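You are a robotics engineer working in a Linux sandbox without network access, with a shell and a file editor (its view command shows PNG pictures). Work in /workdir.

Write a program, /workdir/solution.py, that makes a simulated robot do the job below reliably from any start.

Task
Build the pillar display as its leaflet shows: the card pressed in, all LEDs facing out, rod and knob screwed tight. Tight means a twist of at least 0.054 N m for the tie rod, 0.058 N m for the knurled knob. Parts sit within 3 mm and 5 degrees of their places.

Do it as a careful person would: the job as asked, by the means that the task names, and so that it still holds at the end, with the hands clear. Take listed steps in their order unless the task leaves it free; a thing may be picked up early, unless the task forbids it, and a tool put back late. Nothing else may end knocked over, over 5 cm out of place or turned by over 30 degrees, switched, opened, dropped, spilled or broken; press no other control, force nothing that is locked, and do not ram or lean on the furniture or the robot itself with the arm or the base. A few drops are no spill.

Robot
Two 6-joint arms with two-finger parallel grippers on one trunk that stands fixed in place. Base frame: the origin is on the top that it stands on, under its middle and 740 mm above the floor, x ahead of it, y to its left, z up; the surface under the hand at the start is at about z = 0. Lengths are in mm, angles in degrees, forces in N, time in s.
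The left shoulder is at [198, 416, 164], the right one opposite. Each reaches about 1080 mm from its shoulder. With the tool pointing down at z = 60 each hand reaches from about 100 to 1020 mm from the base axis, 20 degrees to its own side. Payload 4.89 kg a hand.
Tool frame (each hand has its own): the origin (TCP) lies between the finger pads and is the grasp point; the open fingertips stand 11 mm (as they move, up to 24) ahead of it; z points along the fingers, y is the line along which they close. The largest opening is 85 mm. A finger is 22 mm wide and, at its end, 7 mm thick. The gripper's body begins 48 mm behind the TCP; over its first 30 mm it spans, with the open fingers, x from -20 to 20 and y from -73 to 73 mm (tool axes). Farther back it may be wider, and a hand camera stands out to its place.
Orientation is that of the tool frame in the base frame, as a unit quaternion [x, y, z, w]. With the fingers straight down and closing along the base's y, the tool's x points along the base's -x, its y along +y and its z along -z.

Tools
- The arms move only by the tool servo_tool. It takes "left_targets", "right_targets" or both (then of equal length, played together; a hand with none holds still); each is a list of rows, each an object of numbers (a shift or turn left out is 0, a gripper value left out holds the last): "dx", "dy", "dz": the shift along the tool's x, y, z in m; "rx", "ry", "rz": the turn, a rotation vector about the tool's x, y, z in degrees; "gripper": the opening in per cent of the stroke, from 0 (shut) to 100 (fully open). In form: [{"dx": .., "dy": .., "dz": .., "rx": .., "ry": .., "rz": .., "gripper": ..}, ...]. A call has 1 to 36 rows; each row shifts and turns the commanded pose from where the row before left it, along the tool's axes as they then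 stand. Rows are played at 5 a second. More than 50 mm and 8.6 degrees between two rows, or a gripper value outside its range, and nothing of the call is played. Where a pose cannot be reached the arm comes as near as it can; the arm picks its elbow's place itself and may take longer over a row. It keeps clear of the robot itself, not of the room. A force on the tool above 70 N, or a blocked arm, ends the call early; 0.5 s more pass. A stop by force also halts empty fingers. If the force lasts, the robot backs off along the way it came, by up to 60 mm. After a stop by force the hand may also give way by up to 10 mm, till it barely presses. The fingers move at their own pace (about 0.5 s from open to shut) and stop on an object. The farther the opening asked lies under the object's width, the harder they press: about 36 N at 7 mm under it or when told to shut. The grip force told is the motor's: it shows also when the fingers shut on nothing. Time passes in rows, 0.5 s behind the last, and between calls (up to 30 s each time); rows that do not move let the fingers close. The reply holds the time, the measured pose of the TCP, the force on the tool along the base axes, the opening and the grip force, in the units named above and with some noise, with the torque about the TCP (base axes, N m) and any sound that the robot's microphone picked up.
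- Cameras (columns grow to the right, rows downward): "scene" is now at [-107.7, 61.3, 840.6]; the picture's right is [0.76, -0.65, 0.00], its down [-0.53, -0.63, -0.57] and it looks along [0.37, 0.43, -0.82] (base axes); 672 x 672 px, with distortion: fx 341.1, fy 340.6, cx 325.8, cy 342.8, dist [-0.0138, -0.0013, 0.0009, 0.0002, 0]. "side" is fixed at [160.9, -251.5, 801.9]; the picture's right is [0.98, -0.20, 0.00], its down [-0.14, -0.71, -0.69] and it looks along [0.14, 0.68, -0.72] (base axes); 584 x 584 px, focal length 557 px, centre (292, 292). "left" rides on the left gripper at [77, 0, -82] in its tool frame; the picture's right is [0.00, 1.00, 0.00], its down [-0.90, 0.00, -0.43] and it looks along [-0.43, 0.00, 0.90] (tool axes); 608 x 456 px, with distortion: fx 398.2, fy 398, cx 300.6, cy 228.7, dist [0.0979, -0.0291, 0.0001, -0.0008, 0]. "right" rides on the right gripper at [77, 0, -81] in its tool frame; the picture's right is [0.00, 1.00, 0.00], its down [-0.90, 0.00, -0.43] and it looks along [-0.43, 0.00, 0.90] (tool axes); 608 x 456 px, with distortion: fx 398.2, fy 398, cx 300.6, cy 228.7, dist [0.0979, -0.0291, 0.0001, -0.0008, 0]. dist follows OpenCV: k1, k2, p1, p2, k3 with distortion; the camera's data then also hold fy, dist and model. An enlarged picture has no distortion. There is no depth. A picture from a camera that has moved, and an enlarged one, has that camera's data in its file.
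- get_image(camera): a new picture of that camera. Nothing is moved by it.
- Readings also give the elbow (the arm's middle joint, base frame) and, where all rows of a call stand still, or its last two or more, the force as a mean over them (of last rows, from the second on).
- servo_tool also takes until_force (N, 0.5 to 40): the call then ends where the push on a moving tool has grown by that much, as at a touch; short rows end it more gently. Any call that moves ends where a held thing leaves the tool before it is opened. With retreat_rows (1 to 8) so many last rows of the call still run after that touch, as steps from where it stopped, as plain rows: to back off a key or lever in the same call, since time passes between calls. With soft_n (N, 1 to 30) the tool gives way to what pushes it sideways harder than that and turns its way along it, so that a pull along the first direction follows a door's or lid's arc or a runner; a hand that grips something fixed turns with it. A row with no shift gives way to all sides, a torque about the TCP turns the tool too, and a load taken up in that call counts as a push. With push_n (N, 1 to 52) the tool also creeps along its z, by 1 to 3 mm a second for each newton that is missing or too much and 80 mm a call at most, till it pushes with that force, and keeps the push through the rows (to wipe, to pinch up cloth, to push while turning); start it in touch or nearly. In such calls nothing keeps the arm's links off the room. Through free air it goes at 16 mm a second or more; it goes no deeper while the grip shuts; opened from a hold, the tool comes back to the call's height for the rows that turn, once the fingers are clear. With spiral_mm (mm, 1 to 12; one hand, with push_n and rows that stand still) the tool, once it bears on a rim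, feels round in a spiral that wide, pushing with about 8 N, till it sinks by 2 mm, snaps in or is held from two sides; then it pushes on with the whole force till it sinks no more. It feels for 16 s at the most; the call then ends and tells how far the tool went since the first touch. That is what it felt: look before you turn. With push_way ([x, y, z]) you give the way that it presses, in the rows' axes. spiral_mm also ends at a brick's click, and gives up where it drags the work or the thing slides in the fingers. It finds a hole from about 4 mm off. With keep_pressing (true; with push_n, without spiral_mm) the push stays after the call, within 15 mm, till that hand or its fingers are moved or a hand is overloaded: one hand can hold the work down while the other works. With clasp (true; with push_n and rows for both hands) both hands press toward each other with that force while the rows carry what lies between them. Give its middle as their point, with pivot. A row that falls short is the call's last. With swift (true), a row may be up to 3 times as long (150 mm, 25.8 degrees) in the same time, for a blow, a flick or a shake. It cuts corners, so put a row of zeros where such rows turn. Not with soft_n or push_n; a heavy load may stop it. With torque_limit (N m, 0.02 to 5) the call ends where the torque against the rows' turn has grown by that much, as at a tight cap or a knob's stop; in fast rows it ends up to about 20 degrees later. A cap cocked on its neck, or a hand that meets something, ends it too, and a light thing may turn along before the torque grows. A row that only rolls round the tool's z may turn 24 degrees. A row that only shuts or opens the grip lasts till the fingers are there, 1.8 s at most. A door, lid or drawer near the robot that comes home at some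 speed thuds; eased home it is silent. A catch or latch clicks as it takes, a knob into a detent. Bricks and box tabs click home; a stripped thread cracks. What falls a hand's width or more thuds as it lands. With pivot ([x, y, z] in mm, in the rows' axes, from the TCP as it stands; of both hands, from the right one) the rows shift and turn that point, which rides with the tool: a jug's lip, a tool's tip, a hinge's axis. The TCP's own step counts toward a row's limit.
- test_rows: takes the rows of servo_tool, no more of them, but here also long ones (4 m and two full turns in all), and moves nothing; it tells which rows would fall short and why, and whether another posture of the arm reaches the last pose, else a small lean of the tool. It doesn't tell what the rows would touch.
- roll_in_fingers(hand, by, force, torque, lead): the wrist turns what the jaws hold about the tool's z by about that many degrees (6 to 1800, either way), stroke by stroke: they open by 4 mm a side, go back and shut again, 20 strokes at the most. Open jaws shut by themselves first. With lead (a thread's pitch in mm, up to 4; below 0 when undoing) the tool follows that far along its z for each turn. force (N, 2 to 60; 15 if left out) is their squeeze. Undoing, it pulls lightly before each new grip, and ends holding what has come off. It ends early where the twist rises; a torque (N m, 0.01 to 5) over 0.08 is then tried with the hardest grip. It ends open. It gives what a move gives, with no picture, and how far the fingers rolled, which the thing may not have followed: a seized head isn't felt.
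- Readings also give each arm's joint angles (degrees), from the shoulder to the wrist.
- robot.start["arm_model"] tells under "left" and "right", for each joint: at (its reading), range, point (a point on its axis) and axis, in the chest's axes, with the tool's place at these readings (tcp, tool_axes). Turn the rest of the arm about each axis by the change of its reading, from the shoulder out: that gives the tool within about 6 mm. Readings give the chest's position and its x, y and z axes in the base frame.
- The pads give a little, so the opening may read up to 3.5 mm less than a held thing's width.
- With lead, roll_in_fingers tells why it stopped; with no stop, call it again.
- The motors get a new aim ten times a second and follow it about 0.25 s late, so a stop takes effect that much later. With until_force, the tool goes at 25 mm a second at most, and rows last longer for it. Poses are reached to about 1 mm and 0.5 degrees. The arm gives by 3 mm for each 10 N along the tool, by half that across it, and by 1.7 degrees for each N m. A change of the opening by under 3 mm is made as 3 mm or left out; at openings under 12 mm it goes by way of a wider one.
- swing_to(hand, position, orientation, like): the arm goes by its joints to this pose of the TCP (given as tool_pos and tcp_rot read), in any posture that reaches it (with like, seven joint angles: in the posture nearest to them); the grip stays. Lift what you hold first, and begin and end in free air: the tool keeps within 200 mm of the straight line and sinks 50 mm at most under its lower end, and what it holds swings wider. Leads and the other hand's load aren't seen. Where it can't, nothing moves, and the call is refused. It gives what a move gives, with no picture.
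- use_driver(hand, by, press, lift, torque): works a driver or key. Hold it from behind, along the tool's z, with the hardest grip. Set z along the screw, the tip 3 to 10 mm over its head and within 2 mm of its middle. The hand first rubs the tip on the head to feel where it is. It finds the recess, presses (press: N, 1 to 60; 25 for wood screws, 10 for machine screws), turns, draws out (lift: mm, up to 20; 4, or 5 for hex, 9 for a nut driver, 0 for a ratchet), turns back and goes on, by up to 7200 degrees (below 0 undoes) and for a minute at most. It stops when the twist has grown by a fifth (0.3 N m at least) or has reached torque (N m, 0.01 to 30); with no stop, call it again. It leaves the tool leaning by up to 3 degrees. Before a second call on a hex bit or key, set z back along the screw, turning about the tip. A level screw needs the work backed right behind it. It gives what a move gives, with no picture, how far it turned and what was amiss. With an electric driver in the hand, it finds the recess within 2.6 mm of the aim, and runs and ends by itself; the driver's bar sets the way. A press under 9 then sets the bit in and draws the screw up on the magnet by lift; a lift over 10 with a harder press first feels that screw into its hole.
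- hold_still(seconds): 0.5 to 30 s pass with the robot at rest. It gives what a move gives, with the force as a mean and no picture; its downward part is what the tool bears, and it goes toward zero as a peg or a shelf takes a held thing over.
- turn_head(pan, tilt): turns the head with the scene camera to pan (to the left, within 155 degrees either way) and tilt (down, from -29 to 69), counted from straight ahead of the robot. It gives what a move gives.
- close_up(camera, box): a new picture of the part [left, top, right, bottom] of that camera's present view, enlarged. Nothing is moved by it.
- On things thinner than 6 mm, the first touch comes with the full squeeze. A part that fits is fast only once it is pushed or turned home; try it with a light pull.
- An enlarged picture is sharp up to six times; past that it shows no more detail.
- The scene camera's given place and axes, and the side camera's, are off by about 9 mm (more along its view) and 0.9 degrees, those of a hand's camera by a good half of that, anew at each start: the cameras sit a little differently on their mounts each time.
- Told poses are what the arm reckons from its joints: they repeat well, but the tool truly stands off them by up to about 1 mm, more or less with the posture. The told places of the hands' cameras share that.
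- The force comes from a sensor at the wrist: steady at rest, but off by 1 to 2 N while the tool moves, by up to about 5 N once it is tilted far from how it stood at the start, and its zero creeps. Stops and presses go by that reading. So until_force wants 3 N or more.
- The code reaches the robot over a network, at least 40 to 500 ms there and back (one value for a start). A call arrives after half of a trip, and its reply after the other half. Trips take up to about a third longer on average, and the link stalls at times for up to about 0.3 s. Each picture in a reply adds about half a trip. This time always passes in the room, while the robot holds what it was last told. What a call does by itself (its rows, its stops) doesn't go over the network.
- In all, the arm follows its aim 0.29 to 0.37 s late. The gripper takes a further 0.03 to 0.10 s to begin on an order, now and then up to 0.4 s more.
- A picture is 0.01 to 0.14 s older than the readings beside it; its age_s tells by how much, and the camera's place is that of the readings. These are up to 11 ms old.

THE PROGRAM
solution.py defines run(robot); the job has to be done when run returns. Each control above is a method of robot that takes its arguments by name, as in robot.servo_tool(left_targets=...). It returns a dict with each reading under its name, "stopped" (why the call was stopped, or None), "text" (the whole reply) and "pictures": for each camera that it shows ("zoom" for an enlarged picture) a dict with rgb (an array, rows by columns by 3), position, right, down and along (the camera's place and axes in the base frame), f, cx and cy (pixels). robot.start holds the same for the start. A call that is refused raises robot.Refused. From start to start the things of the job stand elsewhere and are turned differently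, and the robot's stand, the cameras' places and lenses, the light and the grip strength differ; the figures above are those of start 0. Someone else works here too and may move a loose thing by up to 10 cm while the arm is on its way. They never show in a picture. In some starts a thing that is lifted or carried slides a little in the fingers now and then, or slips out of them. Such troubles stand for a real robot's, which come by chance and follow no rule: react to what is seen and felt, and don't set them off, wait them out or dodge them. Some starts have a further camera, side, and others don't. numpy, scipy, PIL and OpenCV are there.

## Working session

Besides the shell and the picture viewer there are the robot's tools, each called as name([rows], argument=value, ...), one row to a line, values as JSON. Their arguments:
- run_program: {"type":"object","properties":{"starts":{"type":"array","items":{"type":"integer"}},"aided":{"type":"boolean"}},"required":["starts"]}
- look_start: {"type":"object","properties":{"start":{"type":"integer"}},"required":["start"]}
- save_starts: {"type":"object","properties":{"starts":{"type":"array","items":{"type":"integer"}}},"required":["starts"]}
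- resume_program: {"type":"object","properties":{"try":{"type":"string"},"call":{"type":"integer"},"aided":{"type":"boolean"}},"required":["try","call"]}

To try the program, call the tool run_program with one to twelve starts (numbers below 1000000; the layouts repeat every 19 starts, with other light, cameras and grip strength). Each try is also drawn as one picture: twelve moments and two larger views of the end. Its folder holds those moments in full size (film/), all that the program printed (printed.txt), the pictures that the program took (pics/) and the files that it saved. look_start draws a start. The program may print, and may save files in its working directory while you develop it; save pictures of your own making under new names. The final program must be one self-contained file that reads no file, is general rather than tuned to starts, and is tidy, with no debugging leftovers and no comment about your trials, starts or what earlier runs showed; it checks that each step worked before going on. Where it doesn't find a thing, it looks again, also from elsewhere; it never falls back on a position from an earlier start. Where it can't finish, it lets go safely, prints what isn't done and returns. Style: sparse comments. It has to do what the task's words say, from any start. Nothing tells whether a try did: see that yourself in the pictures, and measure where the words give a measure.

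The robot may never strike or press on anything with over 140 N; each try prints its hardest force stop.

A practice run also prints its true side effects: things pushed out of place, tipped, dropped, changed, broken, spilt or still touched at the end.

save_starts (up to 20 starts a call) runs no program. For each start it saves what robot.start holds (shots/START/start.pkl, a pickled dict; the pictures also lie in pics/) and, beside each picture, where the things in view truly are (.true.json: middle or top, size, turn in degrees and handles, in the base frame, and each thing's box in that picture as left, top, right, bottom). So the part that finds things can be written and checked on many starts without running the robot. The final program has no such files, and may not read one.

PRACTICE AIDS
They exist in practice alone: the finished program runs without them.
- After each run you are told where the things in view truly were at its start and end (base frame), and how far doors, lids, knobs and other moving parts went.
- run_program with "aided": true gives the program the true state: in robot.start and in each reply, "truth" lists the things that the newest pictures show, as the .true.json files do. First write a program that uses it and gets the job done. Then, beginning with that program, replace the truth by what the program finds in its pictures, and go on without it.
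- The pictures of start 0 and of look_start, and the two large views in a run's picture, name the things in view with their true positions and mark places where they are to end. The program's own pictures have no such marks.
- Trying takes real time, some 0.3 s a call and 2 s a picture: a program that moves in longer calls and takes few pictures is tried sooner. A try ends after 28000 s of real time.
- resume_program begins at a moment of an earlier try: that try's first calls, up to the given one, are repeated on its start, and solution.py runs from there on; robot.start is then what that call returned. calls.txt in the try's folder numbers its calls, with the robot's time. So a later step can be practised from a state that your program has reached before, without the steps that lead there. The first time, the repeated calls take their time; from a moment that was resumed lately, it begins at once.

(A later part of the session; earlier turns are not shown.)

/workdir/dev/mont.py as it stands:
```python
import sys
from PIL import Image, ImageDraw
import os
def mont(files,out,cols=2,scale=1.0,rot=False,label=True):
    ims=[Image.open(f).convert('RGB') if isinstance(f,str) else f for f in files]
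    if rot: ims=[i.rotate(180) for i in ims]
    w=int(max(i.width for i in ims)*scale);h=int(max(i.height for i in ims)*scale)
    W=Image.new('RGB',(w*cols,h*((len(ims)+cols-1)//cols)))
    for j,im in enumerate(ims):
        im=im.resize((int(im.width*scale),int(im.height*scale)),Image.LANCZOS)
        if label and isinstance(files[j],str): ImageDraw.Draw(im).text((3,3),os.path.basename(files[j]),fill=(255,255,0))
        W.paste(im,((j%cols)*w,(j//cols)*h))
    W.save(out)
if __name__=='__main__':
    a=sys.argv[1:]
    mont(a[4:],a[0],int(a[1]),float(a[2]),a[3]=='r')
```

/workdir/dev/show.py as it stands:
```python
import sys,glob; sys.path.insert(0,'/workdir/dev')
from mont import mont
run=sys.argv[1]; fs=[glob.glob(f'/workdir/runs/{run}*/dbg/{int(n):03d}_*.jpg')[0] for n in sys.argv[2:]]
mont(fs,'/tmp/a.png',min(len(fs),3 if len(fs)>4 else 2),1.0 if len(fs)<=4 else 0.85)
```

View /workdir/runs/055_start136/film.png

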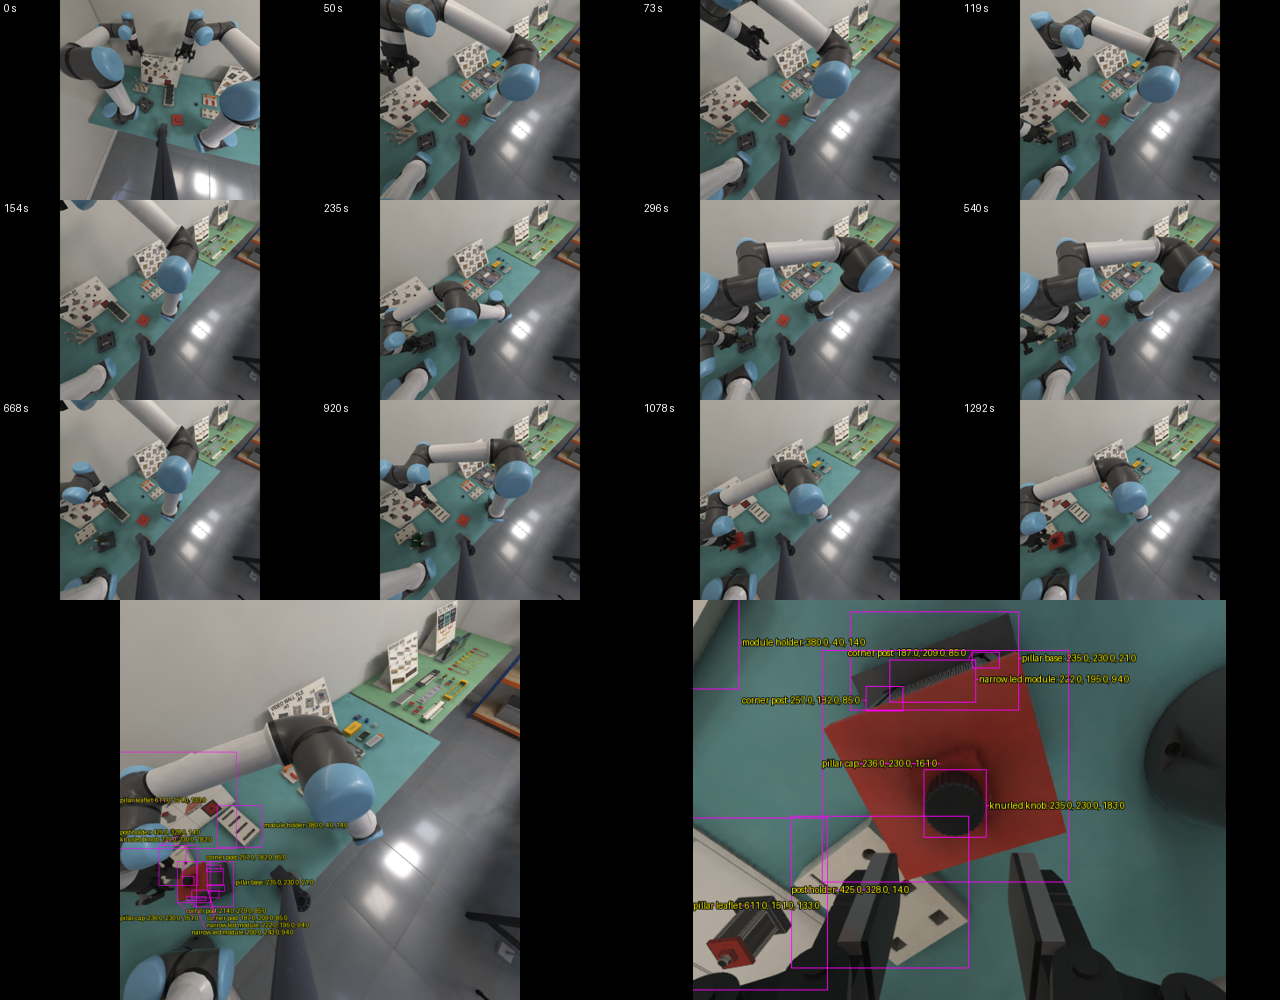

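run_program(starts=[131,105,113,129])

```text
start 131: the program ran to its end; ended at 1061 s after 412 calls; force stops 0; side effects: none; picture: runs/056_start131/film.png
truly, at the start (base frame, mm): pillar base middle [229.0, 222.0, 21.0], turned -39.0 degrees; corner post middle [422.0, 313.0, 75.0], turned -101.0 degrees; corner post middle [412.0, 259.0, 75.0], turned -101.0 degrees; corner post middle [485.0, 301.0, 75.0], turned -101.0 degrees; corner post middle [475.0, 247.0, 75.0], turned -101.0 degrees; narrow led module middle [200.0, 37.0, 64.0], turned -84.0 degrees; narrow led module middle [254.0, 42.0, 64.0], turned -84.0 degrees; narrow led module middle [308.0, 48.0, 64.0], turned -84.0 degrees; narrow led module middle [362.0, 54.0, 64.0], turned -84.0 degrees; pillar cap middle [449.0, -213.0, 13.0], turned -63.0 degrees; player card middle [465.0, 193.0, 34.0], turned -101.0 degrees; tie rod middle [399.0, 207.0, 83.0], turned -101.0 degrees; knurled knob middle [234.0, -83.0, 9.0], turned 17.0 degrees; post holder middle [443.0, 253.0, 14.0], turned -101.0 degrees; pillar leaflet middle [624.0, 140.0, 133.0], turned -90.0 degrees; module holder middle [281.0, 45.0, 14.0], turned -84.0 degrees
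truly, at the end (base frame, mm): pillar base middle [229.0, 222.0, 21.0], turned -39.0 degrees; corner post middle [282.0, 228.0, 85.0], turned -128.0 degrees; corner post middle [235.0, 169.0, 85.0], turned -129.0 degrees; corner post middle [223.0, 275.0, 85.0], turned -129.0 degrees; corner post middle [177.0, 216.0, 85.0], turned -129.0 degrees; narrow led module middle [259.0, 199.0, 94.0], turned 52.0 degrees; narrow led module middle [206.0, 193.0, 94.0], turned -38.0 degrees; narrow led module middle [253.0, 252.0, 94.0], turned 141.0 degrees; narrow led module middle [200.0, 246.0, 94.0], turned -128.0 degrees; pillar cap middle [230.0, 222.0, 161.0], turned 52.0 degrees; player card middle [241.0, 235.0, 65.0], turned -39.0 degrees; tie rod middle [229.0, 222.0, 105.0], turned -37.0 degrees; knurled knob middle [229.0, 222.0, 182.0], turned 33.0 degrees; module holder middle [281.0, 45.0, 14.0], turned -83.0 degrees; post holder middle [444.0, 252.0, 14.0], turned -100.0 degrees; pillar leaflet middle [624.0, 140.0, 133.0], turned -90.0 degrees
Trying again: the rack stands otherwise than it was thought to.
Trying again: the post has slid in the fingers.
Trying again: the module does not go in.
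Trying again: the cap stands otherwise than it was thought to.
Trying again: the knob stands otherwise than it was thought to.
The pillar display is built.

start 105: the program ran to its end; ended at 1052 s after 373 calls; force stops 0; side effects: none; picture: runs/056_start105/film.png
truly, at the start (base frame, mm): pillar base middle [300.0, 470.0, 21.0], turned -92.0 degrees; corner post middle [280.0, 762.0, 75.0], turned -91.0 degrees; corner post middle [279.0, 707.0, 75.0], turned -91.0 degrees; corner post middle [344.0, 761.0, 75.0], turned -91.0 degrees; corner post middle [343.0, 706.0, 75.0], turned -91.0 degrees; narrow led module middle [237.0, 284.0, 64.0], turned -94.0 degrees; narrow led module middle [291.0, 280.0, 64.0], turned -94.0 degrees; narrow led module middle [345.0, 277.0, 64.0], turned -94.0 degrees; narrow led module middle [399.0, 274.0, 64.0], turned -94.0 degrees; pillar cap middle [343.0, 129.0, 13.0], turned -83.0 degrees; player card middle [343.0, 651.0, 34.0], turned -91.0 degrees; tie rod middle [276.0, 654.0, 83.0], turned -91.0 degrees; knurled knob middle [416.0, 445.0, 9.0], turned 126.0 degrees; carrying handle middle [471.0, -70.0, 26.0], turned -90.0 degrees; side lock middle [409.0, -38.0, 16.0], turned -90.0 degrees; lock holder middle [435.0, -70.0, 7.0], turned -90.0 degrees
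truly, at the end (base frame, mm): pillar base middle [300.0, 470.0, 21.0], turned -92.0 degrees; corner post middle [336.0, 431.0, 85.0], turned 177.0 degrees; corner post middle [339.0, 506.0, 85.0], turned -91.0 degrees; corner post middle [261.0, 434.0, 85.0], turned -3.0 degrees; corner post middle [264.0, 509.0, 85.0], turned -92.0 degrees; narrow led module middle [338.0, 469.0, 94.0], turned 88.0 degrees; narrow led module middle [301.0, 508.0, 94.0], turned 177.0 degrees; narrow led module middle [298.0, 432.0, 94.0], turned -2.0 degrees; narrow led module middle [263.0, 472.0, 94.0], turned -92.0 degrees; pillar cap middle [301.0, 470.0, 161.0], turned -2.0 degrees; player card middle [317.0, 469.0, 65.0], turned -92.0 degrees; tie rod middle [300.0, 470.0, 105.0], turned -131.0 degrees; knurled knob middle [300.0, 470.0, 182.0], turned 127.0 degrees; module holder middle [332.0, 277.0, 14.0], turned -92.0 degrees; post holder middle [312.0, 706.0, 14.0], turned -91.0 degrees; pillar leaflet middle [585.0, 597.0, 133.0], turned -99.0 degrees
The pillar display is built.

start 113: the program ran to its end; ended at 917 s after 334 calls; force stops 0; side effects: none; picture: runs/056_start113/film.png
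truly, at the start (base frame, mm): pillar base middle [390.0, 468.0, 21.0], turned 73.0 degrees; corner post middle [422.0, 743.0, 75.0], turned -106.0 degrees; corner post middle [407.0, 690.0, 75.0], turned -106.0 degrees; corner post middle [483.0, 726.0, 75.0], turned -106.0 degrees; corner post middle [469.0, 673.0, 75.0], turned -106.0 degrees; narrow led module middle [253.0, 302.0, 64.0], turned -93.0 degrees; narrow led module middle [307.0, 299.0, 64.0], turned -93.0 degrees; narrow led module middle [361.0, 296.0, 64.0], turned -93.0 degrees; narrow led module middle [415.0, 293.0, 64.0], turned -93.0 degrees; pillar cap middle [374.0, 116.0, 13.0], turned 78.0 degrees; player card middle [454.0, 619.0, 34.0], turned -106.0 degrees; tie rod middle [390.0, 639.0, 83.0], turned -106.0 degrees; knurled knob middle [222.0, 97.0, 9.0], turned 0.0 degrees; magnet foot middle [312.0, -14.0, 18.0], turned -90.0 degrees; side lock middle [409.0, -38.0, 16.0], turned -90.0 degrees; carrying handle middle [471.0, -70.0, 26.0], turned -90.0 degrees
truly, at the end (base frame, mm): pillar base middle [390.0, 468.0, 21.0], turned 73.0 degrees; corner post middle [437.0, 493.0, 85.0], turned -17.0 degrees; corner post middle [415.0, 422.0, 85.0], turned -107.0 degrees; corner post middle [344.0, 443.0, 85.0], turned -107.0 degrees; corner post middle [365.0, 515.0, 85.0], turned -107.0 degrees; narrow led module middle [401.0, 505.0, 94.0], turned 163.0 degrees; narrow led module middle [426.0, 457.0, 94.0], turned 73.0 degrees; narrow led module middle [379.0, 432.0, 94.0], turned -17.0 degrees; narrow led module middle [354.0, 479.0, 94.0], turned -107.0 degrees; pillar cap middle [390.0, 468.0, 161.0], turned 163.0 degrees; player card middle [374.0, 472.0, 65.0], turned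 73.0 degrees; tie rod middle [390.0, 468.0, 105.0], turned -150.0 degrees; knurled knob middle [390.0, 468.0, 183.0], turned 52.0 degrees; pillar leaflet middle [624.0, 490.0, 133.0], turned -90.0 degrees; module holder middle [334.0, 297.0, 14.0], turned -93.0 degrees; post holder middle [439.0, 681.0, 14.0], turned -105.0 degrees
The pillar display is built.

start 129: the program ran to its end; ended at 1149 s after 379 calls; force stops 0; side effects: none; picture: runs/056_start129/film.png
truly, at the start (base frame, mm): pillar base middle [246.0, 572.0, 21.0], turned -99.0 degrees; corner post middle [366.0, 701.0, 75.0], turned -72.0 degrees; corner post middle [383.0, 648.0, 75.0], turned -72.0 degrees; corner post middle [427.0, 721.0, 75.0], turned -72.0 degrees; corner post middle [444.0, 668.0, 75.0], turned -72.0 degrees; narrow led module middle [206.0, 362.0, 64.0], turned -76.0 degrees; narrow led module middle [259.0, 376.0, 64.0], turned -76.0 degrees; narrow led module middle [311.0, 389.0, 64.0], turned -76.0 degrees; narrow led module middle [364.0, 402.0, 64.0], turned -76.0 degrees; pillar cap middle [408.0, 227.0, 13.0], turned -96.0 degrees; player card middle [461.0, 616.0, 34.0], turned -72.0 degrees; tie rod middle [397.0, 597.0, 83.0], turned -72.0 degrees; knurled knob middle [471.0, 500.0, 9.0], turned -40.0 degrees; carrying handle middle [471.0, -70.0, 26.0], turned -90.0 degrees; side lock middle [409.0, -38.0, 16.0], turned -90.0 degrees; lock holder middle [435.0, -70.0, 7.0], turned -90.0 degrees
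truly, at the end (base frame, mm): pillar base middle [271.0, 592.0, 21.0], turned -99.0 degrees; corner post middle [314.0, 623.0, 85.0], turned -10.0 degrees; corner post middle [302.0, 549.0, 85.0], turned -9.0 degrees; corner post middle [240.0, 635.0, 85.0], turned 171.0 degrees; corner post middle [228.0, 561.0, 85.0], turned -100.0 degrees; narrow led module middle [278.0, 630.0, 94.0], turned 172.0 degrees; narrow led module middle [308.0, 586.0, 94.0], turned 81.0 degrees; narrow led module middle [265.0, 555.0, 94.0], turned -9.0 degrees; narrow led module middle [234.0, 598.0, 94.0], turned -99.0 degrees; pillar cap middle [272.0, 592.0, 161.0], turned -9.0 degrees; player card middle [288.0, 590.0, 65.0], turned -99.0 degrees; tie rod middle [271.0, 592.0, 105.0], turned -49.0 degrees; knurled knob middle [271.0, 592.0, 183.0], turned 15.0 degrees; post holder middle [413.0, 658.0, 14.0], turned -72.0 degrees; module holder middle [286.0, 382.0, 14.0], turned -76.0 degrees; pillar leaflet middle [614.0, 477.0, 133.0], turned -93.0 degrees
The pillar display is built.
```

```bash
cd /workdir; python3 dev/chk.py 056 2>&1 | cut -c1-200 | head -60; grep -v " spot \| cal \| orient " runs/056_start131/log.txt | grep -B32 -A14 "module does not" | grep -v "over " | cut -c1-150;  grep -v " spot \| cal \| orient " runs/056_start105/log.txt | grep "card" | cut -c1-150 | head -30
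```

```text
== 056_start105
114 room [14.97 -0.91] [0. 0.]
139 slide rack [14.97 -0.91] [16.1 -1.1]
193 pull 0.46 0.63
563 hand post 2 [0. 1.0 -4.0 0.3 -0. -0. ] #50
800 choose knob left 4.3 None [420. 550. 0.] 28 20
859 hand knob 2 [0.0 -0. -1.5 0. 0. -0. ] #102
865 over knob [0. 0.] [0.0 0.1 13.4 -0.1 -0.1 0.0]
rolls [900, 900, 203, 1, 900, 900, 215, 6] locates 0 hops 13 end 1047 roll the twist at the wrist rose to
== 056_start113
475 hand post 2 [0.4 0. -1.7 0. -0.1 -0. ] #44
560 hand module 2 [-1.2 0. 1.6 -0. 0.4 0. ] #61
570 hand module 2 [0.8 0. -1.7 0. -0.2 -0. ] #64
rolls [900, 900, 204, 1, 900, 900, 204, 1] locates 0 hops 12 end 912 roll the twist at the wrist rose to 
== 056_start129
132 room [72.88 17.69] [23.1 19.14]
165 slide rack [72.88 17.69] [74.9 18.7]
197 slide base [23.1 19.14] [25.5 21.5]
818 slide rack [-74.9 -18.7] [-76.4 -18.6]
915 hand knob 2 [-0. 0. -0.3 0. 0. -0. ] #97
925 hand knob 2 [0. -0. 0.0 0. -0. 0. ] #100
944 pull 0.29 0.14999999999999997
rolls [900, 900, 191, 0, 900, 900, 210, 0] locates 0 hops 14 end 1143 roll the twist at the wrist rose to
== 056_start131
108 trouble the rack stands otherwise than it was thought to
423 hand post 2 [0. 1.1 -2.3 0.4 -0. 0. ] #33
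490 hand post 2 [-0. 0.4 -25.0 0.2 -0. -0. ] #46
490 trouble the post has slid in the fingers
569 hand module 2 [-0.1 0. -5.1 -0. 0.0 0. ] #64
704 hand module 2 [3.6 -0. -6.8 -0. -1.9 0. ] #89
727 trouble the module does not go in
736 hand module 2 [-17.7 -0. 3.4 0. 9.3 -0. ] #93
749 over module [3 0] [-0.3 0.4 27.1 0.1 0.1 -0.0]
808 trouble the cap stands otherwise than it was thought to
848 trouble the knob stands otherwise than it was thought to
rolls [900, 900, 154, 0, 900, 900, 229, 8] locates 0 hops 18 end 1057 roll the twist at the wrist rose to
626 touch module True [ 0.    0.01  0.56 -0.11 -0.25  0.16] [-0.2 -0.1  0.3] 
626 there base n=426 s=0.81 [ 0.5  -0.1   0.41 -0.3  -0.26 -0.13] #73
630 seated module  n=61 s=0.71 [-0.54  0.2   0.77 -0.03 -0.11  0.22] #74
630 choose module left 6.9 base [ 0. 38. 34.] 13 22
636 look rack 0.88 n=85 s=0.96 [0.05 0.27 0.29 0.   0.   0.03] #75
641 pin module 0.95 [-0.98  0.44  0.18  0.19  0.21  0.02]  n=175 s=0.60 [-0.89  0.36  0.18  0.19  0.21  0.02] #76
641 pin module -0.77 [  -2.94    0.49    0.08    0.01    0.38 -179.91]  n=174 s=0.54 [ 2.95 -0.39  0.08 -0.24  0.01  0.09] #77
646 seize module False 12.9 [ 0.29  0.42 -0.82 -0.25  0.   -0.16] [-0.6   0.44  0.09]
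649 hand module 1 [ 0.09 -0.    0.46 -0.    0.11  0.  ]  n=215 s=0.00 [0. 0. 0. 0. 0. 0.] #78
659 look base 0.75 n=543 s=0.74 [ 1.53  0.17  0.43  0.    0.   -0.04] #79
659 hand module 1 [-0.12 -0.   -0.24 -0.    0.16  0.  ]  n=213 s=0.00 [0. 0. 0. 0. 0. 0.] #80
673 touch module True [ 0.08 -0.18  0.45 -0.03  0.07  0.01] [0.1 0.6 0. ] 
673 there base n=202 s=0.83 [-0.18  0.07  0.25  0.21 -0.06 -0.  ] #81
676 seated module  n=61 s=0.66 [-0.92  0.37  0.78  0.09 -0.36  0.21] #82
676 choose module left 7.2 base [-38.   0.  34.] 13 22
683 look rack 0.88 n=82 s=0.92 [-0.1  -0.1   0.24  0.    0.   -0.02] #83
688 pin module 1.05 [1.18 0.57 0.32 0.36 0.09 0.67]  n=156 s=0.53 [1.22 0.42 0.32 0.36 0.09 0.67] #84
688 pin module -1.00 [   0.95    0.32    0.12    0.2     0.33 -178.96]  n=146 s=0.50 [-0.89 -0.24  0.12 -0.21  0.13  1.04] #85
694 seize module False 13.2 [-0.65 -0.64 -0.34 -0.1   0.09 -0.17] [-0.84 -0.06 -0.17]
697 hand module 1 [ 0.35 -0.    0.65  0.   -0.3   0.  ]  n=177 s=0.00 [0. 0. 0. 0. 0. 0.] #86
702 look base 0.73 n=529 s=0.71 [-0.4  -0.09  0.41  0.    0.    0.01] #87
702 hand module 1 [ 3.64  0.   -6.85 -0.   -1.99  0.  ]  n=178 s=0.00 [0. 0. 0. 0. 0. 0.] #88
704 hand module 2 [ 3.66 -0.   -6.84 -0.   -1.99  0.  ]  n=177 s=0.00 [0. 0. 0. 0. 0. 0.] #89
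713 touch module True [ -0.14  -0.06 119.46  -0.19   0.26   0.08] [-1.  -0.1 -1.8] 
713 there base n=225 s=0.88 [ 0.83 -1.    0.19 -0.29 -0.25 -0.05] #90
719 touch module True [  0.99  -0.61 117.99  -0.17  -0.01   0.18] [-0.9 -0.1 -1.5] 
724 touch module True [ -2.22   0.95 116.67   0.33  -0.05  -0.46] [-0.3  0.2 -1.7] 
727 trouble the module does not go in
733 look rack 0.83 n=57 s=0.89 [ 0.53  0.29 -0.25  0.    0.    0.05] #91
733 hand module 1 [-17.75   0.     3.29   0.     9.31  -0.  ]  n=175 s=0.00 [0. 0. 0. 0. 0. 0.] #92
736 hand module 2 [-17.71  -0.     3.42   0.     9.37  -0.  ]  n=174 s=0.00 [0. 0. 0. 0. 0. 0.] #93
746 touch module True [-0.27 -0.65 21.85 -0.31 -0.2   0.  ] [-1.  -0.1 -2.6] 
746 there rack n=67 s=0.94 [ 0.01  0.08  0.16  0.09  0.12 -0.03] #94
751 touch module True [ 2.75  0.32 25.34  0.12  0.17 -0.06] [-1.   0.2 -0.4] 
757 touch module True [-2.4  -0.05  1.01  0.03  0.1  -0.04] [-1.5  0.   0. ] 
760 seated module  n=150 s=0.64 [-0.77 -0.16  1.75  0.11 -0.43  0.61] #95
760 choose module left 7.2 base [-38.   0.  34.] 13 22
765 look rack 0.88 n=88 s=0.96 [-0.73 -0.47  0.14  0.    0.    0.04] #96
769 pin module 1.02 [-0.23  0.28  0.4  -0.06 -0.04  0.98]  n=155 s=0.58 [-0.25  0.3   0.4  -0.06 -0.04  0.98] #97
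146 choose card left 3.4 base [ 0. 17. 36.] 7 22
167 pin card 0.00 [-1.37  1.32  0.03 -0.12  0.05 -0.25]  n=134 s=0.80 [-1.35  1.37  0.03 -0.12  0.05 -0.25] #13
173 seize card False 7.3 [-0.73 -0.05 -0.01  0.01  0.3  -0.19] [-0.83 -0.41  0.94]
176 hand card 1 [-0.23 -0.    0.34  0.    0.18  0.  ]  n=111 s=0.00 [0. 0. 0. 0. 0. 0.] #14
180 hand card 1 [-0.33  0.   -0.25  0.    0.23 -0.  ]  n=111 s=0.00 [0. 0. 0. 0. 0. 0.] #16
186 over card [0. 0.] [ 0.63  0.26 11.67 -0.   -0.11  0.1 ]
188 touch card True [ 0.41  0.75  5.97 -0.   -0.11  0.1 ] [ 0.  -0.3  0.9] 
190 card 15 6.3 None [-0.1 -0.7  1. ]
196 over card [-1.8  0. ] [ 0.57 -0.81  9.67 -0.   -0.11  0.1 ]
198 touch card True [-2.32  0.05  4.29 -0.    0.05  0.1 ] [ 0.5  1.4 -0.3] 
200 card 15 -0.4 snap [ 0.1 -0.2  1.5]
203 card -0.8 [-0.2 -0.4  0.9]
```

run_program(starts=[140,141,142,143,144,145])

```text
start 140: the program ran to its end; ended at 1226 s after 411 calls; force stops 0; side effects: none; picture: runs/057_start140/film.png
truly, at the start (base frame, mm): pillar base middle [418.0, -95.0, 21.0], turned 78.0 degrees; corner post middle [290.0, 220.0, 75.0], turned -76.0 degrees; corner post middle [303.0, 167.0, 75.0], turned -76.0 degrees; corner post middle [352.0, 236.0, 75.0], turned -76.0 degrees; corner post middle [366.0, 182.0, 75.0], turned -76.0 degrees; narrow led module middle [219.0, -266.0, 64.0], turned -82.0 degrees; narrow led module middle [273.0, -258.0, 64.0], turned -82.0 degrees; narrow led module middle [326.0, -250.0, 64.0], turned -82.0 degrees; narrow led module middle [380.0, -242.0, 64.0], turned -82.0 degrees; pillar cap middle [261.0, -435.0, 13.0], turned 17.0 degrees; player card middle [379.0, 129.0, 34.0], turned -76.0 degrees; tie rod middle [313.0, 115.0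, 83.0], turned -76.0 degrees; knurled knob middle [181.0, -73.0, 9.0], turned 85.0 degrees; pillar leaflet middle [620.0, -73.0, 133.0], turned -90.0 degrees; carrying handle middle [471.0, -620.0, 26.0], turned -90.0 degrees; post holder middle [334.0, 175.0, 14.0], turned -76.0 degrees
truly, at the end (base frame, mm): pillar base middle [418.0, -95.0, 21.0], turned 78.0 degrees; corner post middle [446.0, -140.0, 85.0], turned 169.0 degrees; corner post middle [373.0, -124.0, 85.0], turned -102.0 degrees; corner post middle [463.0, -66.0, 85.0], turned -102.0 degrees; corner post middle [389.0, -50.0, 85.0], turned -13.0 degrees; narrow led module middle [410.0, -132.0, 94.0], turned -13.0 degrees; narrow led module middle [455.0, -103.0, 94.0], turned 77.0 degrees; narrow led module middle [427.0, -58.0, 94.0], turned 168.0 degrees; narrow led module middle [381.0, -87.0, 94.0], turned -103.0 degrees; pillar cap middle [418.0, -95.0, 161.0], turned -12.0 degrees; player card middle [401.0, -92.0, 65.0], turned 78.0 degrees; tie rod middle [418.0, -95.0, 105.0], turned -99.0 degrees; knurled knob middle [418.0, -95.0, 183.0], turned 50.0 degrees; pillar leaflet middle [620.0, -73.0, 133.0], turned -90.0 degrees; module holder middle [300.0, -254.0, 14.0], turned -82.0 degrees; post holder middle [335.0, 175.0, 14.0], turned -76.0 degrees
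Trying again: the module left the fingers.
Trying again: the module left the fingers.
Trying again: the cap left the fingers.
The pillar display is built.

start 141: the program ran to its end; ended at 1124 s after 365 calls; force stops 0; side effects: none; picture: runs/057_start141/film.png
truly, at the start (base frame, mm): pillar base middle [234.0, 650.0, 21.0], turned 174.0 degrees; corner post middle [346.0, 814.0, 75.0], turned -86.0 degrees; corner post middle [349.0, 759.0, 75.0], turned -86.0 degrees; corner post middle [410.0, 818.0, 75.0], turned -86.0 degrees; corner post middle [413.0, 763.0, 75.0], turned -86.0 degrees; narrow led module middle [231.0, 393.0, 64.0], turned -78.0 degrees; narrow led module middle [284.0, 404.0, 64.0], turned -78.0 degrees; narrow led module middle [337.0, 415.0, 64.0], turned -78.0 degrees; narrow led module middle [390.0, 426.0, 64.0], turned -78.0 degrees; pillar cap middle [376.0, 207.0, 13.0], turned -122.0 degrees; player card middle [417.0, 709.0, 34.0], turned -86.0 degrees; tie rod middle [350.0, 706.0, 83.0], turned -86.0 degrees; knurled knob middle [509.0, 434.0, 9.0], turned 6.0 degrees; module holder middle [310.0, 409.0, 14.0], turned -78.0 degrees; carrying handle middle [471.0, 30.0, 26.0], turned -90.0 degrees; side lock middle [409.0, -2.0, 16.0], turned -90.0 degrees
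truly, at the end (base frame, mm): pillar base middle [234.0, 650.0, 21.0], turned 174.0 degrees; corner post middle [275.0, 684.0, 85.0], turned -96.0 degrees; corner post middle [201.0, 691.0, 85.0], turned -96.0 degrees; corner post middle [268.0, 609.0, 85.0], turned -96.0 degrees; corner post middle [193.0, 616.0, 85.0], turned -96.0 degrees; narrow led module middle [238.0, 688.0, 94.0], turned 174.0 degrees; narrow led module middle [271.0, 647.0, 94.0], turned 84.0 degrees; narrow led module middle [197.0, 654.0, 94.0], turned -96.0 degrees; narrow led module middle [230.0, 613.0, 94.0], turned -6.0 degrees; pillar cap middle [234.0, 650.0, 161.0], turned -6.0 degrees; player card middle [232.0, 633.0, 65.0], turned 174.0 degrees; tie rod middle [234.0, 650.0, 105.0], turned -47.0 degrees; knurled knob middle [234.0, 650.0, 183.0], turned 13.0 degrees; post holder middle [383.0, 761.0, 14.0], turned -86.0 degrees; module holder middle [310.0, 410.0, 14.0], turned -79.0 degrees; pillar leaflet middle [606.0, 679.0, 133.0], turned -91.0 degrees
The pillar display is built.

start 142: the program ran to its end; ended at 976 s after 342 calls; force stops 0; side effects: none; picture: runs/057_start142/film.png
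truly, at the start (base frame, mm): pillar base middle [384.0, 127.0, 21.0], turned 53.0 degrees; corner post middle [345.0, 440.0, 75.0], turned -106.0 degrees; corner post middle [330.0, 387.0, 75.0], turned -106.0 degrees; corner post middle [407.0, 423.0, 75.0], turned -106.0 degrees; corner post middle [392.0, 370.0, 75.0], turned -106.0 degrees; narrow led module middle [322.0, -73.0, 64.0], turned -92.0 degrees; narrow led module middle [376.0, -75.0, 64.0], turned -92.0 degrees; narrow led module middle [430.0, -77.0, 64.0], turned -92.0 degrees; narrow led module middle [484.0, -78.0, 64.0], turned -92.0 degrees; pillar cap middle [213.0, -157.0, 13.0], turned -178.0 degrees; player card middle [377.0, 317.0, 34.0], turned -106.0 degrees; tie rod middle [312.0, 337.0, 83.0], turned -106.0 degrees; knurled knob middle [217.0, 0.0, 9.0], turned -54.0 degrees; pillar leaflet middle [624.0, 140.0, 133.0], turned -90.0 degrees; module holder middle [403.0, -76.0, 14.0], turned -92.0 degrees; post holder middle [361.0, 379.0, 14.0], turned -106.0 degrees
truly, at the end (base frame, mm): pillar base middle [384.0, 127.0, 21.0], turned 53.0 degrees; corner post middle [331.0, 120.0, 85.0], turned 142.0 degrees; corner post middle [391.0, 74.0, 85.0], turned -127.0 degrees; corner post middle [377.0, 180.0, 85.0], turned -127.0 degrees; corner post middle [436.0, 134.0, 85.0], turned -128.0 degrees; narrow led module middle [361.0, 97.0, 94.0], turned -37.0 degrees; narrow led module middle [407.0, 156.0, 94.0], turned 142.0 degrees; narrow led module middle [414.0, 104.0, 94.0], turned 52.0 degrees; narrow led module middle [354.0, 150.0, 94.0], turned -127.0 degrees; pillar cap middle [384.0, 126.0, 161.0], turned -127.0 degrees; player card middle [370.0, 137.0,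 65.0], turned 53.0 degrees; tie rod middle [384.0, 127.0, 105.0], turned -172.0 degrees; knurled knob middle [384.0, 127.0, 183.0], turned -68.0 degrees; pillar leaflet middle [624.0, 140.0, 133.0], turned -90.0 degrees; module holder middle [403.0, -76.0, 14.0], turned -92.0 degrees; post holder middle [361.0, 379.0, 14.0], turned -106.0 degrees
Trying again: the cap stands otherwise than it was thought to.
Trying again: the knob stands otherwise than it was thought to.
The pillar display is built.

start 143: the program ran to its end; ended at 1045 s after 378 calls; force stops 0; side effects: none; picture: runs/057_start143/film.png
truly, at the start (base frame, mm): pillar base middle [300.0, 470.0, 21.0], turned -92.0 degrees; corner post middle [280.0, 762.0, 75.0], turned -91.0 degrees; corner post middle [279.0, 707.0, 75.0], turned -91.0 degrees; corner post middle [344.0, 761.0, 75.0], turned -91.0 degrees; corner post middle [343.0, 706.0, 75.0], turned -91.0 degrees; narrow led module middle [237.0, 284.0, 64.0], turned -94.0 degrees; narrow led module middle [291.0, 280.0, 64.0], turned -94.0 degrees; narrow led module middle [345.0, 277.0, 64.0], turned -94.0 degrees; narrow led module middle [399.0, 274.0, 64.0], turned -94.0 degrees; pillar cap middle [343.0, 129.0, 13.0], turned -83.0 degrees; player card middle [343.0, 651.0, 34.0], turned -91.0 degrees; tie rod middle [276.0, 654.0, 83.0], turned -91.0 degrees; knurled knob middle [416.0, 445.0, 9.0], turned 126.0 degrees; magnet foot middle [312.0, -14.0, 18.0], turned -90.0 degrees; side lock middle [409.0, -38.0, 16.0], turned -90.0 degrees; module holder middle [318.0, 279.0, 14.0], turned -94.0 degrees
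truly, at the end (base frame, mm): pillar base middle [300.0, 470.0, 21.0], turned -92.0 degrees; corner post middle [336.0, 431.0, 85.0], turned 178.0 degrees; corner post middle [339.0, 506.0, 85.0], turned -91.0 degrees; corner post middle [261.0, 434.0, 85.0], turned -92.0 degrees; corner post middle [264.0, 509.0, 85.0], turned -92.0 degrees; narrow led module middle [338.0, 469.0, 94.0], turned 87.0 degrees; narrow led module middle [301.0, 508.0, 94.0], turned 177.0 degrees; narrow led module middle [298.0, 432.0, 94.0], turned -2.0 degrees; narrow led module middle [263.0, 472.0, 94.0], turned -92.0 degrees; pillar cap middle [301.0, 470.0, 161.0], turned -2.0 degrees; player card middle [317.0, 469.0, 65.0], turned -92.0 degrees; tie rod middle [300.0, 470.0, 105.0], turned -135.0 degrees; knurled knob middle [300.0, 470.0, 183.0], turned 98.0 degrees; module holder middle [334.0, 277.0, 14.0], turned -93.0 degrees; post holder middle [311.0, 706.0, 14.0], turned -91.0 degrees; pillar leaflet middle [585.0, 597.0, 133.0], turned -99.0 degrees
Trying again: the cap stands otherwise than it was thought to.
Trying again: the knob stands otherwise than it was thought to.
The pillar display is built.

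start 144: the program ran to its end; ended at 1196 s after 406 calls; force stops 0; side effects: none; picture: runs/057_start144/film.png
truly, at the start (base frame, mm): pillar base middle [299.0, 527.0, 21.0], turned 90.0 degrees; corner post middle [291.0, 751.0, 75.0], turned -93.0 degrees; corner post middle [288.0, 696.0, 75.0], turned -93.0 degrees; corner post middle [355.0, 748.0, 75.0], turned -93.0 degrees; corner post middle [352.0, 693.0, 75.0], turned -93.0 degrees; narrow led module middle [232.0, 381.0, 64.0], turned -98.0 degrees; narrow led module middle [285.0, 374.0, 64.0], turned -98.0 degrees; narrow led module middle [339.0, 366.0, 64.0], turned -98.0 degrees; narrow led module middle [392.0, 359.0, 64.0], turned -98.0 degrees; pillar cap middle [97.0, 219.0, 13.0], turned -119.0 degrees; player card middle [349.0, 638.0, 34.0], turned -93.0 degrees; tie rod middle [282.0, 643.0, 83.0], turned -93.0 degrees; knurled knob middle [406.0, 491.0, 9.0], turned -46.0 degrees; pillar leaflet middle [575.0, 575.0, 133.0], turned -90.0 degrees; carrying handle middle [421.0, -20.0, 26.0], turned -90.0 degrees; side lock middle [359.0, 12.0, 16.0], turned -90.0 degrees
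truly, at the end (base frame, mm): pillar base middle [299.0, 527.0, 21.0], turned 90.0 degrees; corner post middle [336.0, 490.0, 85.0], turned -90.0 degrees; corner post middle [336.0, 564.0, 85.0], turned 0.0 degrees; corner post middle [261.0, 489.0, 85.0], turned -90.0 degrees; corner post middle [261.0, 564.0, 85.0], turned -90.0 degrees; narrow led module middle [337.0, 527.0, 94.0], turned 90.0 degrees; narrow led module middle [299.0, 564.0, 94.0], turned 180.0 degrees; narrow led module middle [299.0, 490.0, 94.0], turned 0.0 degrees; narrow led module middle [261.0, 527.0, 94.0], turned -90.0 degrees; pillar cap middle [299.0, 527.0, 161.0], turned 0.0 degrees; player card middle [282.0, 527.0, 65.0], turned 90.0 degrees; tie rod middle [299.0, 527.0, 105.0], turned -130.0 degrees; knurled knob middle [299.0, 527.0, 183.0], turned -79.0 degrees; module holder middle [312.0, 369.0, 14.0], turned -97.0 degrees; post holder middle [321.0, 695.0, 14.0], turned -93.0 degrees; pillar leaflet middle [575.0, 575.0, 133.0], turned -90.0 degrees
Trying again: the rack stands otherwise than it was thought to.
Trying again: the cap has to be looked at again.
The pillar display is built.

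start 145: the program ran to its end; ended at 1048 s after 326 calls; force stops 0; side effects: none; picture: runs/057_start145/film.png
truly, at the start (base frame, mm): pillar base middle [404.0, 484.0, 21.0], turned 161.0 degrees; corner post middle [322.0, 741.0, 75.0], turned -85.0 degrees; corner post middle [326.0, 686.0, 75.0], turned -85.0 degrees; corner post middle [386.0, 746.0, 75.0], turned -85.0 degrees; corner post middle [390.0, 692.0, 75.0], turned -85.0 degrees; narrow led module middle [256.0, 305.0, 64.0], turned -94.0 degrees; narrow led module middle [309.0, 301.0, 64.0], turned -94.0 degrees; narrow led module middle [363.0, 298.0, 64.0], turned -94.0 degrees; narrow led module middle [417.0, 294.0, 64.0], turned -94.0 degrees; pillar cap middle [558.0, 236.0, 13.0], turned -104.0 degrees; player card middle [395.0, 637.0, 34.0], turned -85.0 degrees; tie rod middle [328.0, 633.0, 83.0], turned -85.0 degrees; knurled knob middle [227.0, 392.0, 9.0], turned -148.0 degrees; carrying handle middle [471.0, -70.0, 26.0], turned -90.0 degrees; side lock middle [409.0, -38.0, 16.0], turned -90.0 degrees; lock holder middle [435.0, -70.0, 7.0], turned -90.0 degrees
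truly, at the end (base frame, mm): pillar base middle [404.0, 484.0, 21.0], turned 161.0 degrees; corner post middle [381.0, 532.0, 85.0], turned -109.0 degrees; corner post middle [452.0, 508.0, 85.0], turned -109.0 degrees; corner post middle [428.0, 437.0, 85.0], turned 161.0 degrees; corner post middle [357.0, 461.0, 85.0], turned -109.0 degrees; narrow led module middle [250.0, 306.0, 35.0], turned -94.0 degrees; narrow led module middle [323.0, 301.0, 64.0], turned -94.0 degrees; narrow led module middle [377.0, 297.0, 64.0], turned -94.0 degrees; narrow led module middle [431.0, 293.0, 64.0], turned -94.0 degrees; pillar cap middle [558.0, 236.0, 13.0], turned -104.0 degrees; player card middle [399.0, 468.0, 65.0], turned 160.0 degrees; tie rod middle [404.0, 484.0, 105.0], turned -108.0 degrees; knurled knob middle [227.0, 392.0, 9.0], turned -148.0 degrees; module holder middle [350.0, 299.0, 14.0], turned -94.0 degrees; magnet foot middle [258.0, -14.0, 18.0], turned -90.0 degrees; magnet foot middle [312.0, -14.0, 18.0], turned -90.0 degrees
Trying again: the module left the fingers.
Trying again: the module does not go in.
Trying again: the module does not go in.
Trying again: the module does not go in.
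Trying again: the module does not go in.
Trying again: the module does not go in.
Trying again: the module does not go in.
Trying again: the module does not go in.
Trying again: the module does not go in.
Stopped: the module cannot be set down. Not done: LED module, LED module, LED module, LED module, cap, knob
```

```bash
cd /workdir; grep -v " spot \| cal \| orient " runs/057_start145/log.txt | awk '/choose module/{f=1} f' | grep -v "over " | cut -c1-150 | head -70;  grep -v " spot \| cal \| orient " runs/057_start145/log.txt | grep "hand module" | cut -c1-100 | tail -14
```

```text
644 choose module left 5.4 base [  0. -38.  34.] 13 22
650 look rack 0.79 n=69 s=0.92 [-0.03 -0.09 -0.18  0.    0.   -0.  ] #52
656 pin module 1.00 [ 0.85 -0.22  0.36  0.29  0.17  0.33]  n=178 s=0.57 [ 0.92 -0.35  0.36  0.29  0.17  0.33] #53
656 pin module -0.90 [   2.53   -0.17    0.11   -0.12    0.56 -179.59]  n=178 s=0.55 [-2.56  0.31  0.11 -0.36 -0.08  0.41] #54
664 seize module False 13.3 [-0.12  0.03  0.2  -0.08  0.12  0.4 ] [-0.78 -1.11 -0.3 ]
667 hand module 1 [ 0.36 -0.    0.12 -0.   -0.28  0.  ]  n=214 s=0.00 [0. 0. 0. 0. 0. 0.] #55
674 dropped module [269.13 303.43 216.34]
678 trouble the module left the fingers
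696 follow base 0.72 [-1.76  1.87  1.64  0.    0.   -0.14]
696 follow holder 0.86 [ 2.62  2.35 -0.34  0.    0.    0.04]
696 follow cap 0.56 [  1.   -11.4    0.11   0.     0.    -1.08]
696 follow knob 0.86 [-1.31  2.03  0.    0.    0.    0.  ]
696 far module [269. 303.] 0.42 0.41 0.41 #56
727 near module 0.20  #57
762 follow base 0.77 [ 2.18 -1.39 -1.23  0.    0.    0.21]
762 follow holder 0.89 [-3.16 -1.87  0.49  0.    0.    0.01]
762 follow rack 0.87 [ 0.34 -2.09  0.25  0.    0.    0.15]
762 follow cap 0.89 [ 1.16 -7.35 -0.08  0.    0.    0.1 ]
762 follow knob 0.83 [-2.21  0.14  0.    0.    0.    0.  ]
762 far module [404. 484.] 0.51 0.44 0.39 #58
792 near module 0.42  #59
792 found module None True 24 [297.9  279.52  20.9  -12.35  -1.99 -94.66] 
792 choose module right 24.6 rack [  1. -81.   4.] 66 25
840 eye right 5 [ 3.44 -5.88  3.57 -0.72 -0.3   0.11 -0.75  2.42  0.06 -0.16] 0.16
840 eye right 5 [ 3.44 -5.95  3.64 -0.73 -0.3   0.07 -0.02  0.01  0.07  0.05] 0.16
840 eye right 5 [ 3.45 -5.96  3.64 -0.73 -0.3   0.07 -0.   -0.    0.07 -0.  ] 0.16
850 pin2 module 0.21 [-0.06 -0.06  0.19 -0.03  0.    0.05]  n=148 s=0.28 [-0.64  0.39 -0.17  0.    0.    0.  ] #65
866 seize module False 66.6 [ 0.16 -0.28  1.24  0.11 -0.17 -0.02] [ 1.16 -1.45  1.12]
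869 hand module 1 [  0.    -0.12 -41.88  -3.4   -0.    -0.  ]  n=86 s=0.00 [0. 0. 0. 0. 0. 0.] #66
872 hand module 2 [  0.     0.17 -41.93  -3.28  -0.    -0.  ]  n=86 s=0.00 [0. 0. 0. 0. 0. 0.] #67
877 look rack 0.88 n=40 s=0.91 [ 0.19 -0.08  0.74  0.    0.   -0.06] #68
877 hand module 1 [ 0.   -0.61  0.01 -0.29 -0.   -0.  ]  n=155 s=0.00 [0. 0. 0. 0. 0. 0.] #69
888 touch module False [ 0.14  0.7  -8.08  0.05 -0.09  0.01] [ 0.43 -1.4  -1.02] 
893 trouble the module does not go in
896 look rack 0.88 n=40 s=0.91 [ 0.42  0.06 -0.08  0.    0.   -0.02] #70
896 hand module 1 [-0.    0.24  0.01  0.11 -0.   -0.  ]  n=153 s=0.00 [0. 0. 0. 0. 0. 0.] #71
908 touch module False [-0.4   0.18 -7.84  0.16 -0.09  0.02] [ 1.39 -1.77 -1.68] 
912 trouble the module does not go in
925 hand module 1 [ 0.   -0.03 -0.07 -0.05 -0.    0.  ]  n=154 s=0.00 [0. 0. 0. 0. 0. 0.] #72
933 touch module False [-0.17  0.8  -8.21  0.17  0.16 -0.19] [ 0.84 -1.31 -0.97] 
937 trouble the module does not go in
940 hand module 1 [ 0.   -0.   -0.06 -0.02 -0.    0.  ]  n=153 s=0.00 [0. 0. 0. 0. 0. 0.] #73
948 touch module False [-0.12  0.67 -8.06  0.18  0.17  0.18] [ 0.89 -1.35 -0.89] 
952 trouble the module does not go in
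959 look rack 0.88 n=39 s=0.91 [-0.2   0.26  0.84  0.    0.    0.01] #74
959 hand module 1 [ 0.    0.11 -0.01  0.02  0.    0.  ]  n=153 s=0.00 [0. 0. 0. 0. 0. 0.] #75
970 touch module False [-0.23 -0.05 -8.24 -0.    0.1   0.18] [ 1.44 -1.42 -1.66] 
975 trouble the module does not go in
987 hand module 1 [-0.   -0.15 -0.06 -0.08  0.    0.  ]  n=154 s=0.00 [0. 0. 0. 0. 0. 0.] #76
995 touch module False [-0.04 -0.05 -7.81 -0.11 -0.1   0.12] [ 1.4  -1.67 -0.83] 
999 trouble the module does not go in
1002 hand module 1 [ 0.   -0.01 -0.03 -0.02 -0.   -0.  ]  n=153 s=0.00 [0. 0. 0. 0. 0. 0.] #77
1010 touch module False [ 0.06  0.65 -7.83  0.17 -0.16 -0.16] [ 0.63 -1.2  -1.4 ] 
1014 trouble the module does not go in
1021 look rack 0.88 n=39 s=0.91 [ 0.03 -0.27 -0.01  0.    0.    0.01] #78
1021 hand module 1 [ 0.   -0.   -0.02 -0.03  0.   -0.  ]  n=153 s=0.00 [0. 0. 0. 0. 0. 0.] #79
1032 touch module False [-0.86 -0.01 -7.36 -0.03  0.1   0.17] [ 1.26 -1.41 -1.62] 
1037 trouble the module does not go in
1037 STOP Traceback (most recent call last):
  File "solution.py", line 2818, in run
    job.build()
    ~~~~~~~~~^^
  File "solution.py", line 2798, in build
    self.persist(self.step)
    ~~~~~~~~~~~~^^^^^^^^^^^
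  File "solution.py", line 2784, in persist
    return action()
  File "solution.py", line 2763, in step
    self.release(option if self.take(option) else self.deliver(option))
                                                  ~~~~~~~~~~~~^^^^^^^^
667 hand module 1 [ 0.36 -0.    0.12 -0.   -0.28  0.  ]  n=214 s=0.00 [0. 0. 0. 0. 0. 0.] #55
869 hand module 1 [  0.    -0.12 -41.88  -3.4   -0.    -0.  ]  n=86 s=0.00 [0. 0. 0. 0. 0. 0.] #66
872 hand module 2 [  0.     0.17 -41.93  -3.28  -0.    -0.  ]  n=86 s=0.00 [0. 0. 0. 0. 0. 0.] #67
877 hand module 1 [ 0.   -0.61  0.01 -0.29 -0.   -0.  ]  n=155 s=0.00 [0. 0. 0. 0. 0. 0.] #69
896 hand module 1 [-0.    0.24  0.01  0.11 -0.   -0.  ]  n=153 s=0.00 [0. 0. 0. 0. 0. 0.] #71
925 hand module 1 [ 0.   -0.03 -0.07 -0.05 -0.    0.  ]  n=154 s=0.00 [0. 0. 0. 0. 0. 0.] #72
940 hand module 1 [ 0.   -0.   -0.06 -0.02 -0.    0.  ]  n=153 s=0.00 [0. 0. 0. 0. 0. 0.] #73
959 hand module 1 [ 0.    0.11 -0.01  0.02  0.    0.  ]  n=153 s=0.00 [0. 0. 0. 0. 0. 0.] #75
987 hand module 1 [-0.   -0.15 -0.06 -0.08  0.    0.  ]  n=154 s=0.00 [0. 0. 0. 0. 0. 0.] #76
1002 hand module 1 [ 0.   -0.01 -0.03 -0.02 -0.   -0.  ]  n=153 s=0.00 [0. 0. 0. 0. 0. 0.] #77
1021 hand module 1 [ 0.   -0.   -0.02 -0.03  0.   -0.  ]  n=153 s=0.00 [0. 0. 0. 0. 0. 0.] #79
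```

View /workdir/runs/057_start145/film.png

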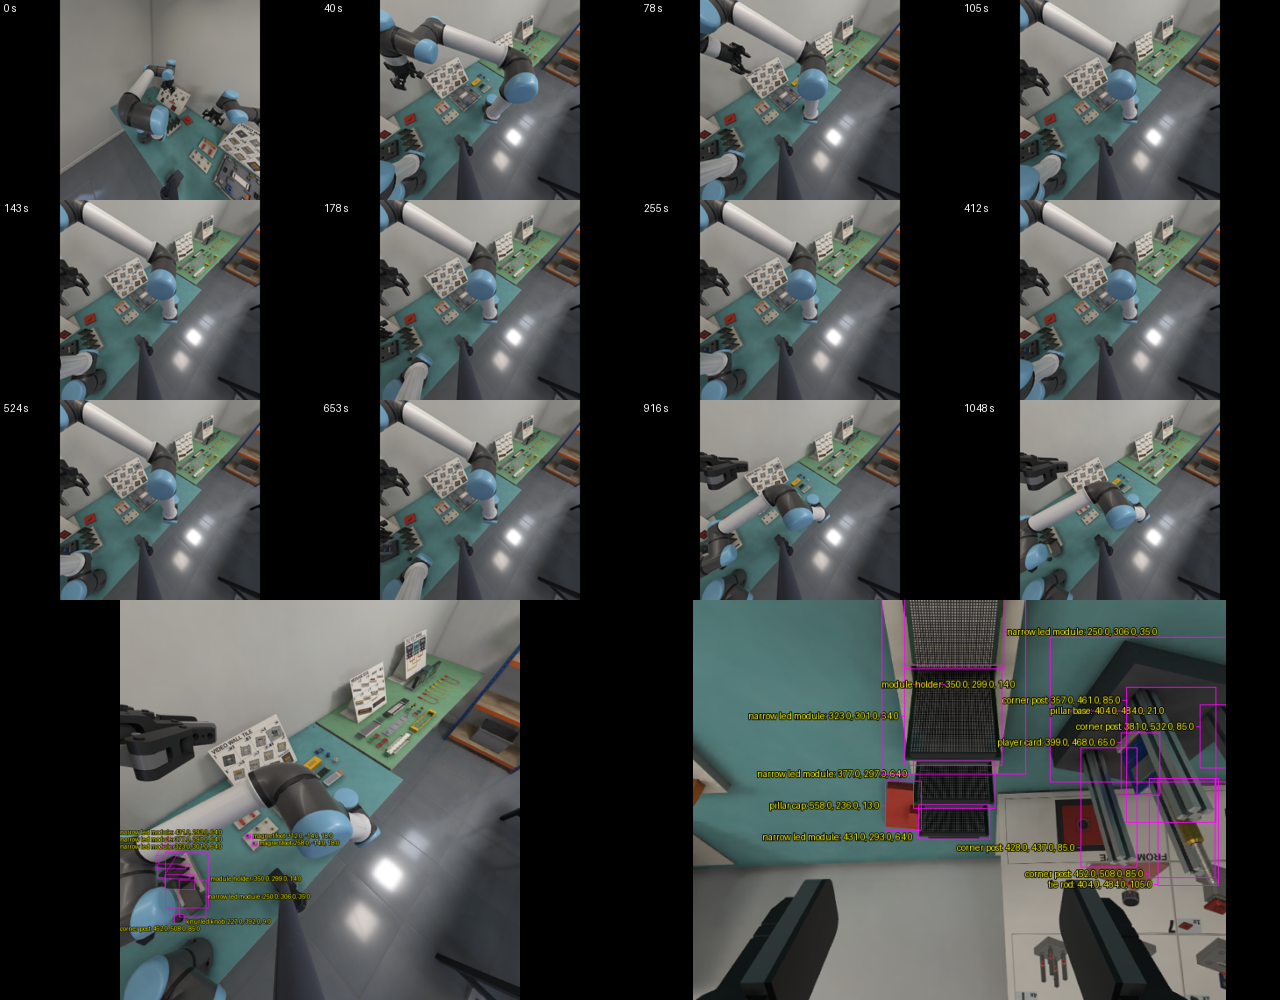

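```bash
cd /workdir; ls runs/057_start145/dbg | grep jpg | sed -n 56,70p | tr '\n' ' '; python3 dev/show.py 057_start145 56 57 59 65 66 69
```

```text
056_far_module.jpg 057_near_module.jpg 058_far_module.jpg 059_near_module.jpg 060_cal_rack.jpg 061_cal_rack.jpg 062_cal_rack.jpg 063_cal_rack.jpg 064_cal_rack.jpg 065_pin2_module.jpg 066_hand_module.jpg 067_hand_module.jpg 068_look_rack.jpg 069_hand_module.jpg 070_look_rack.jpg 
```

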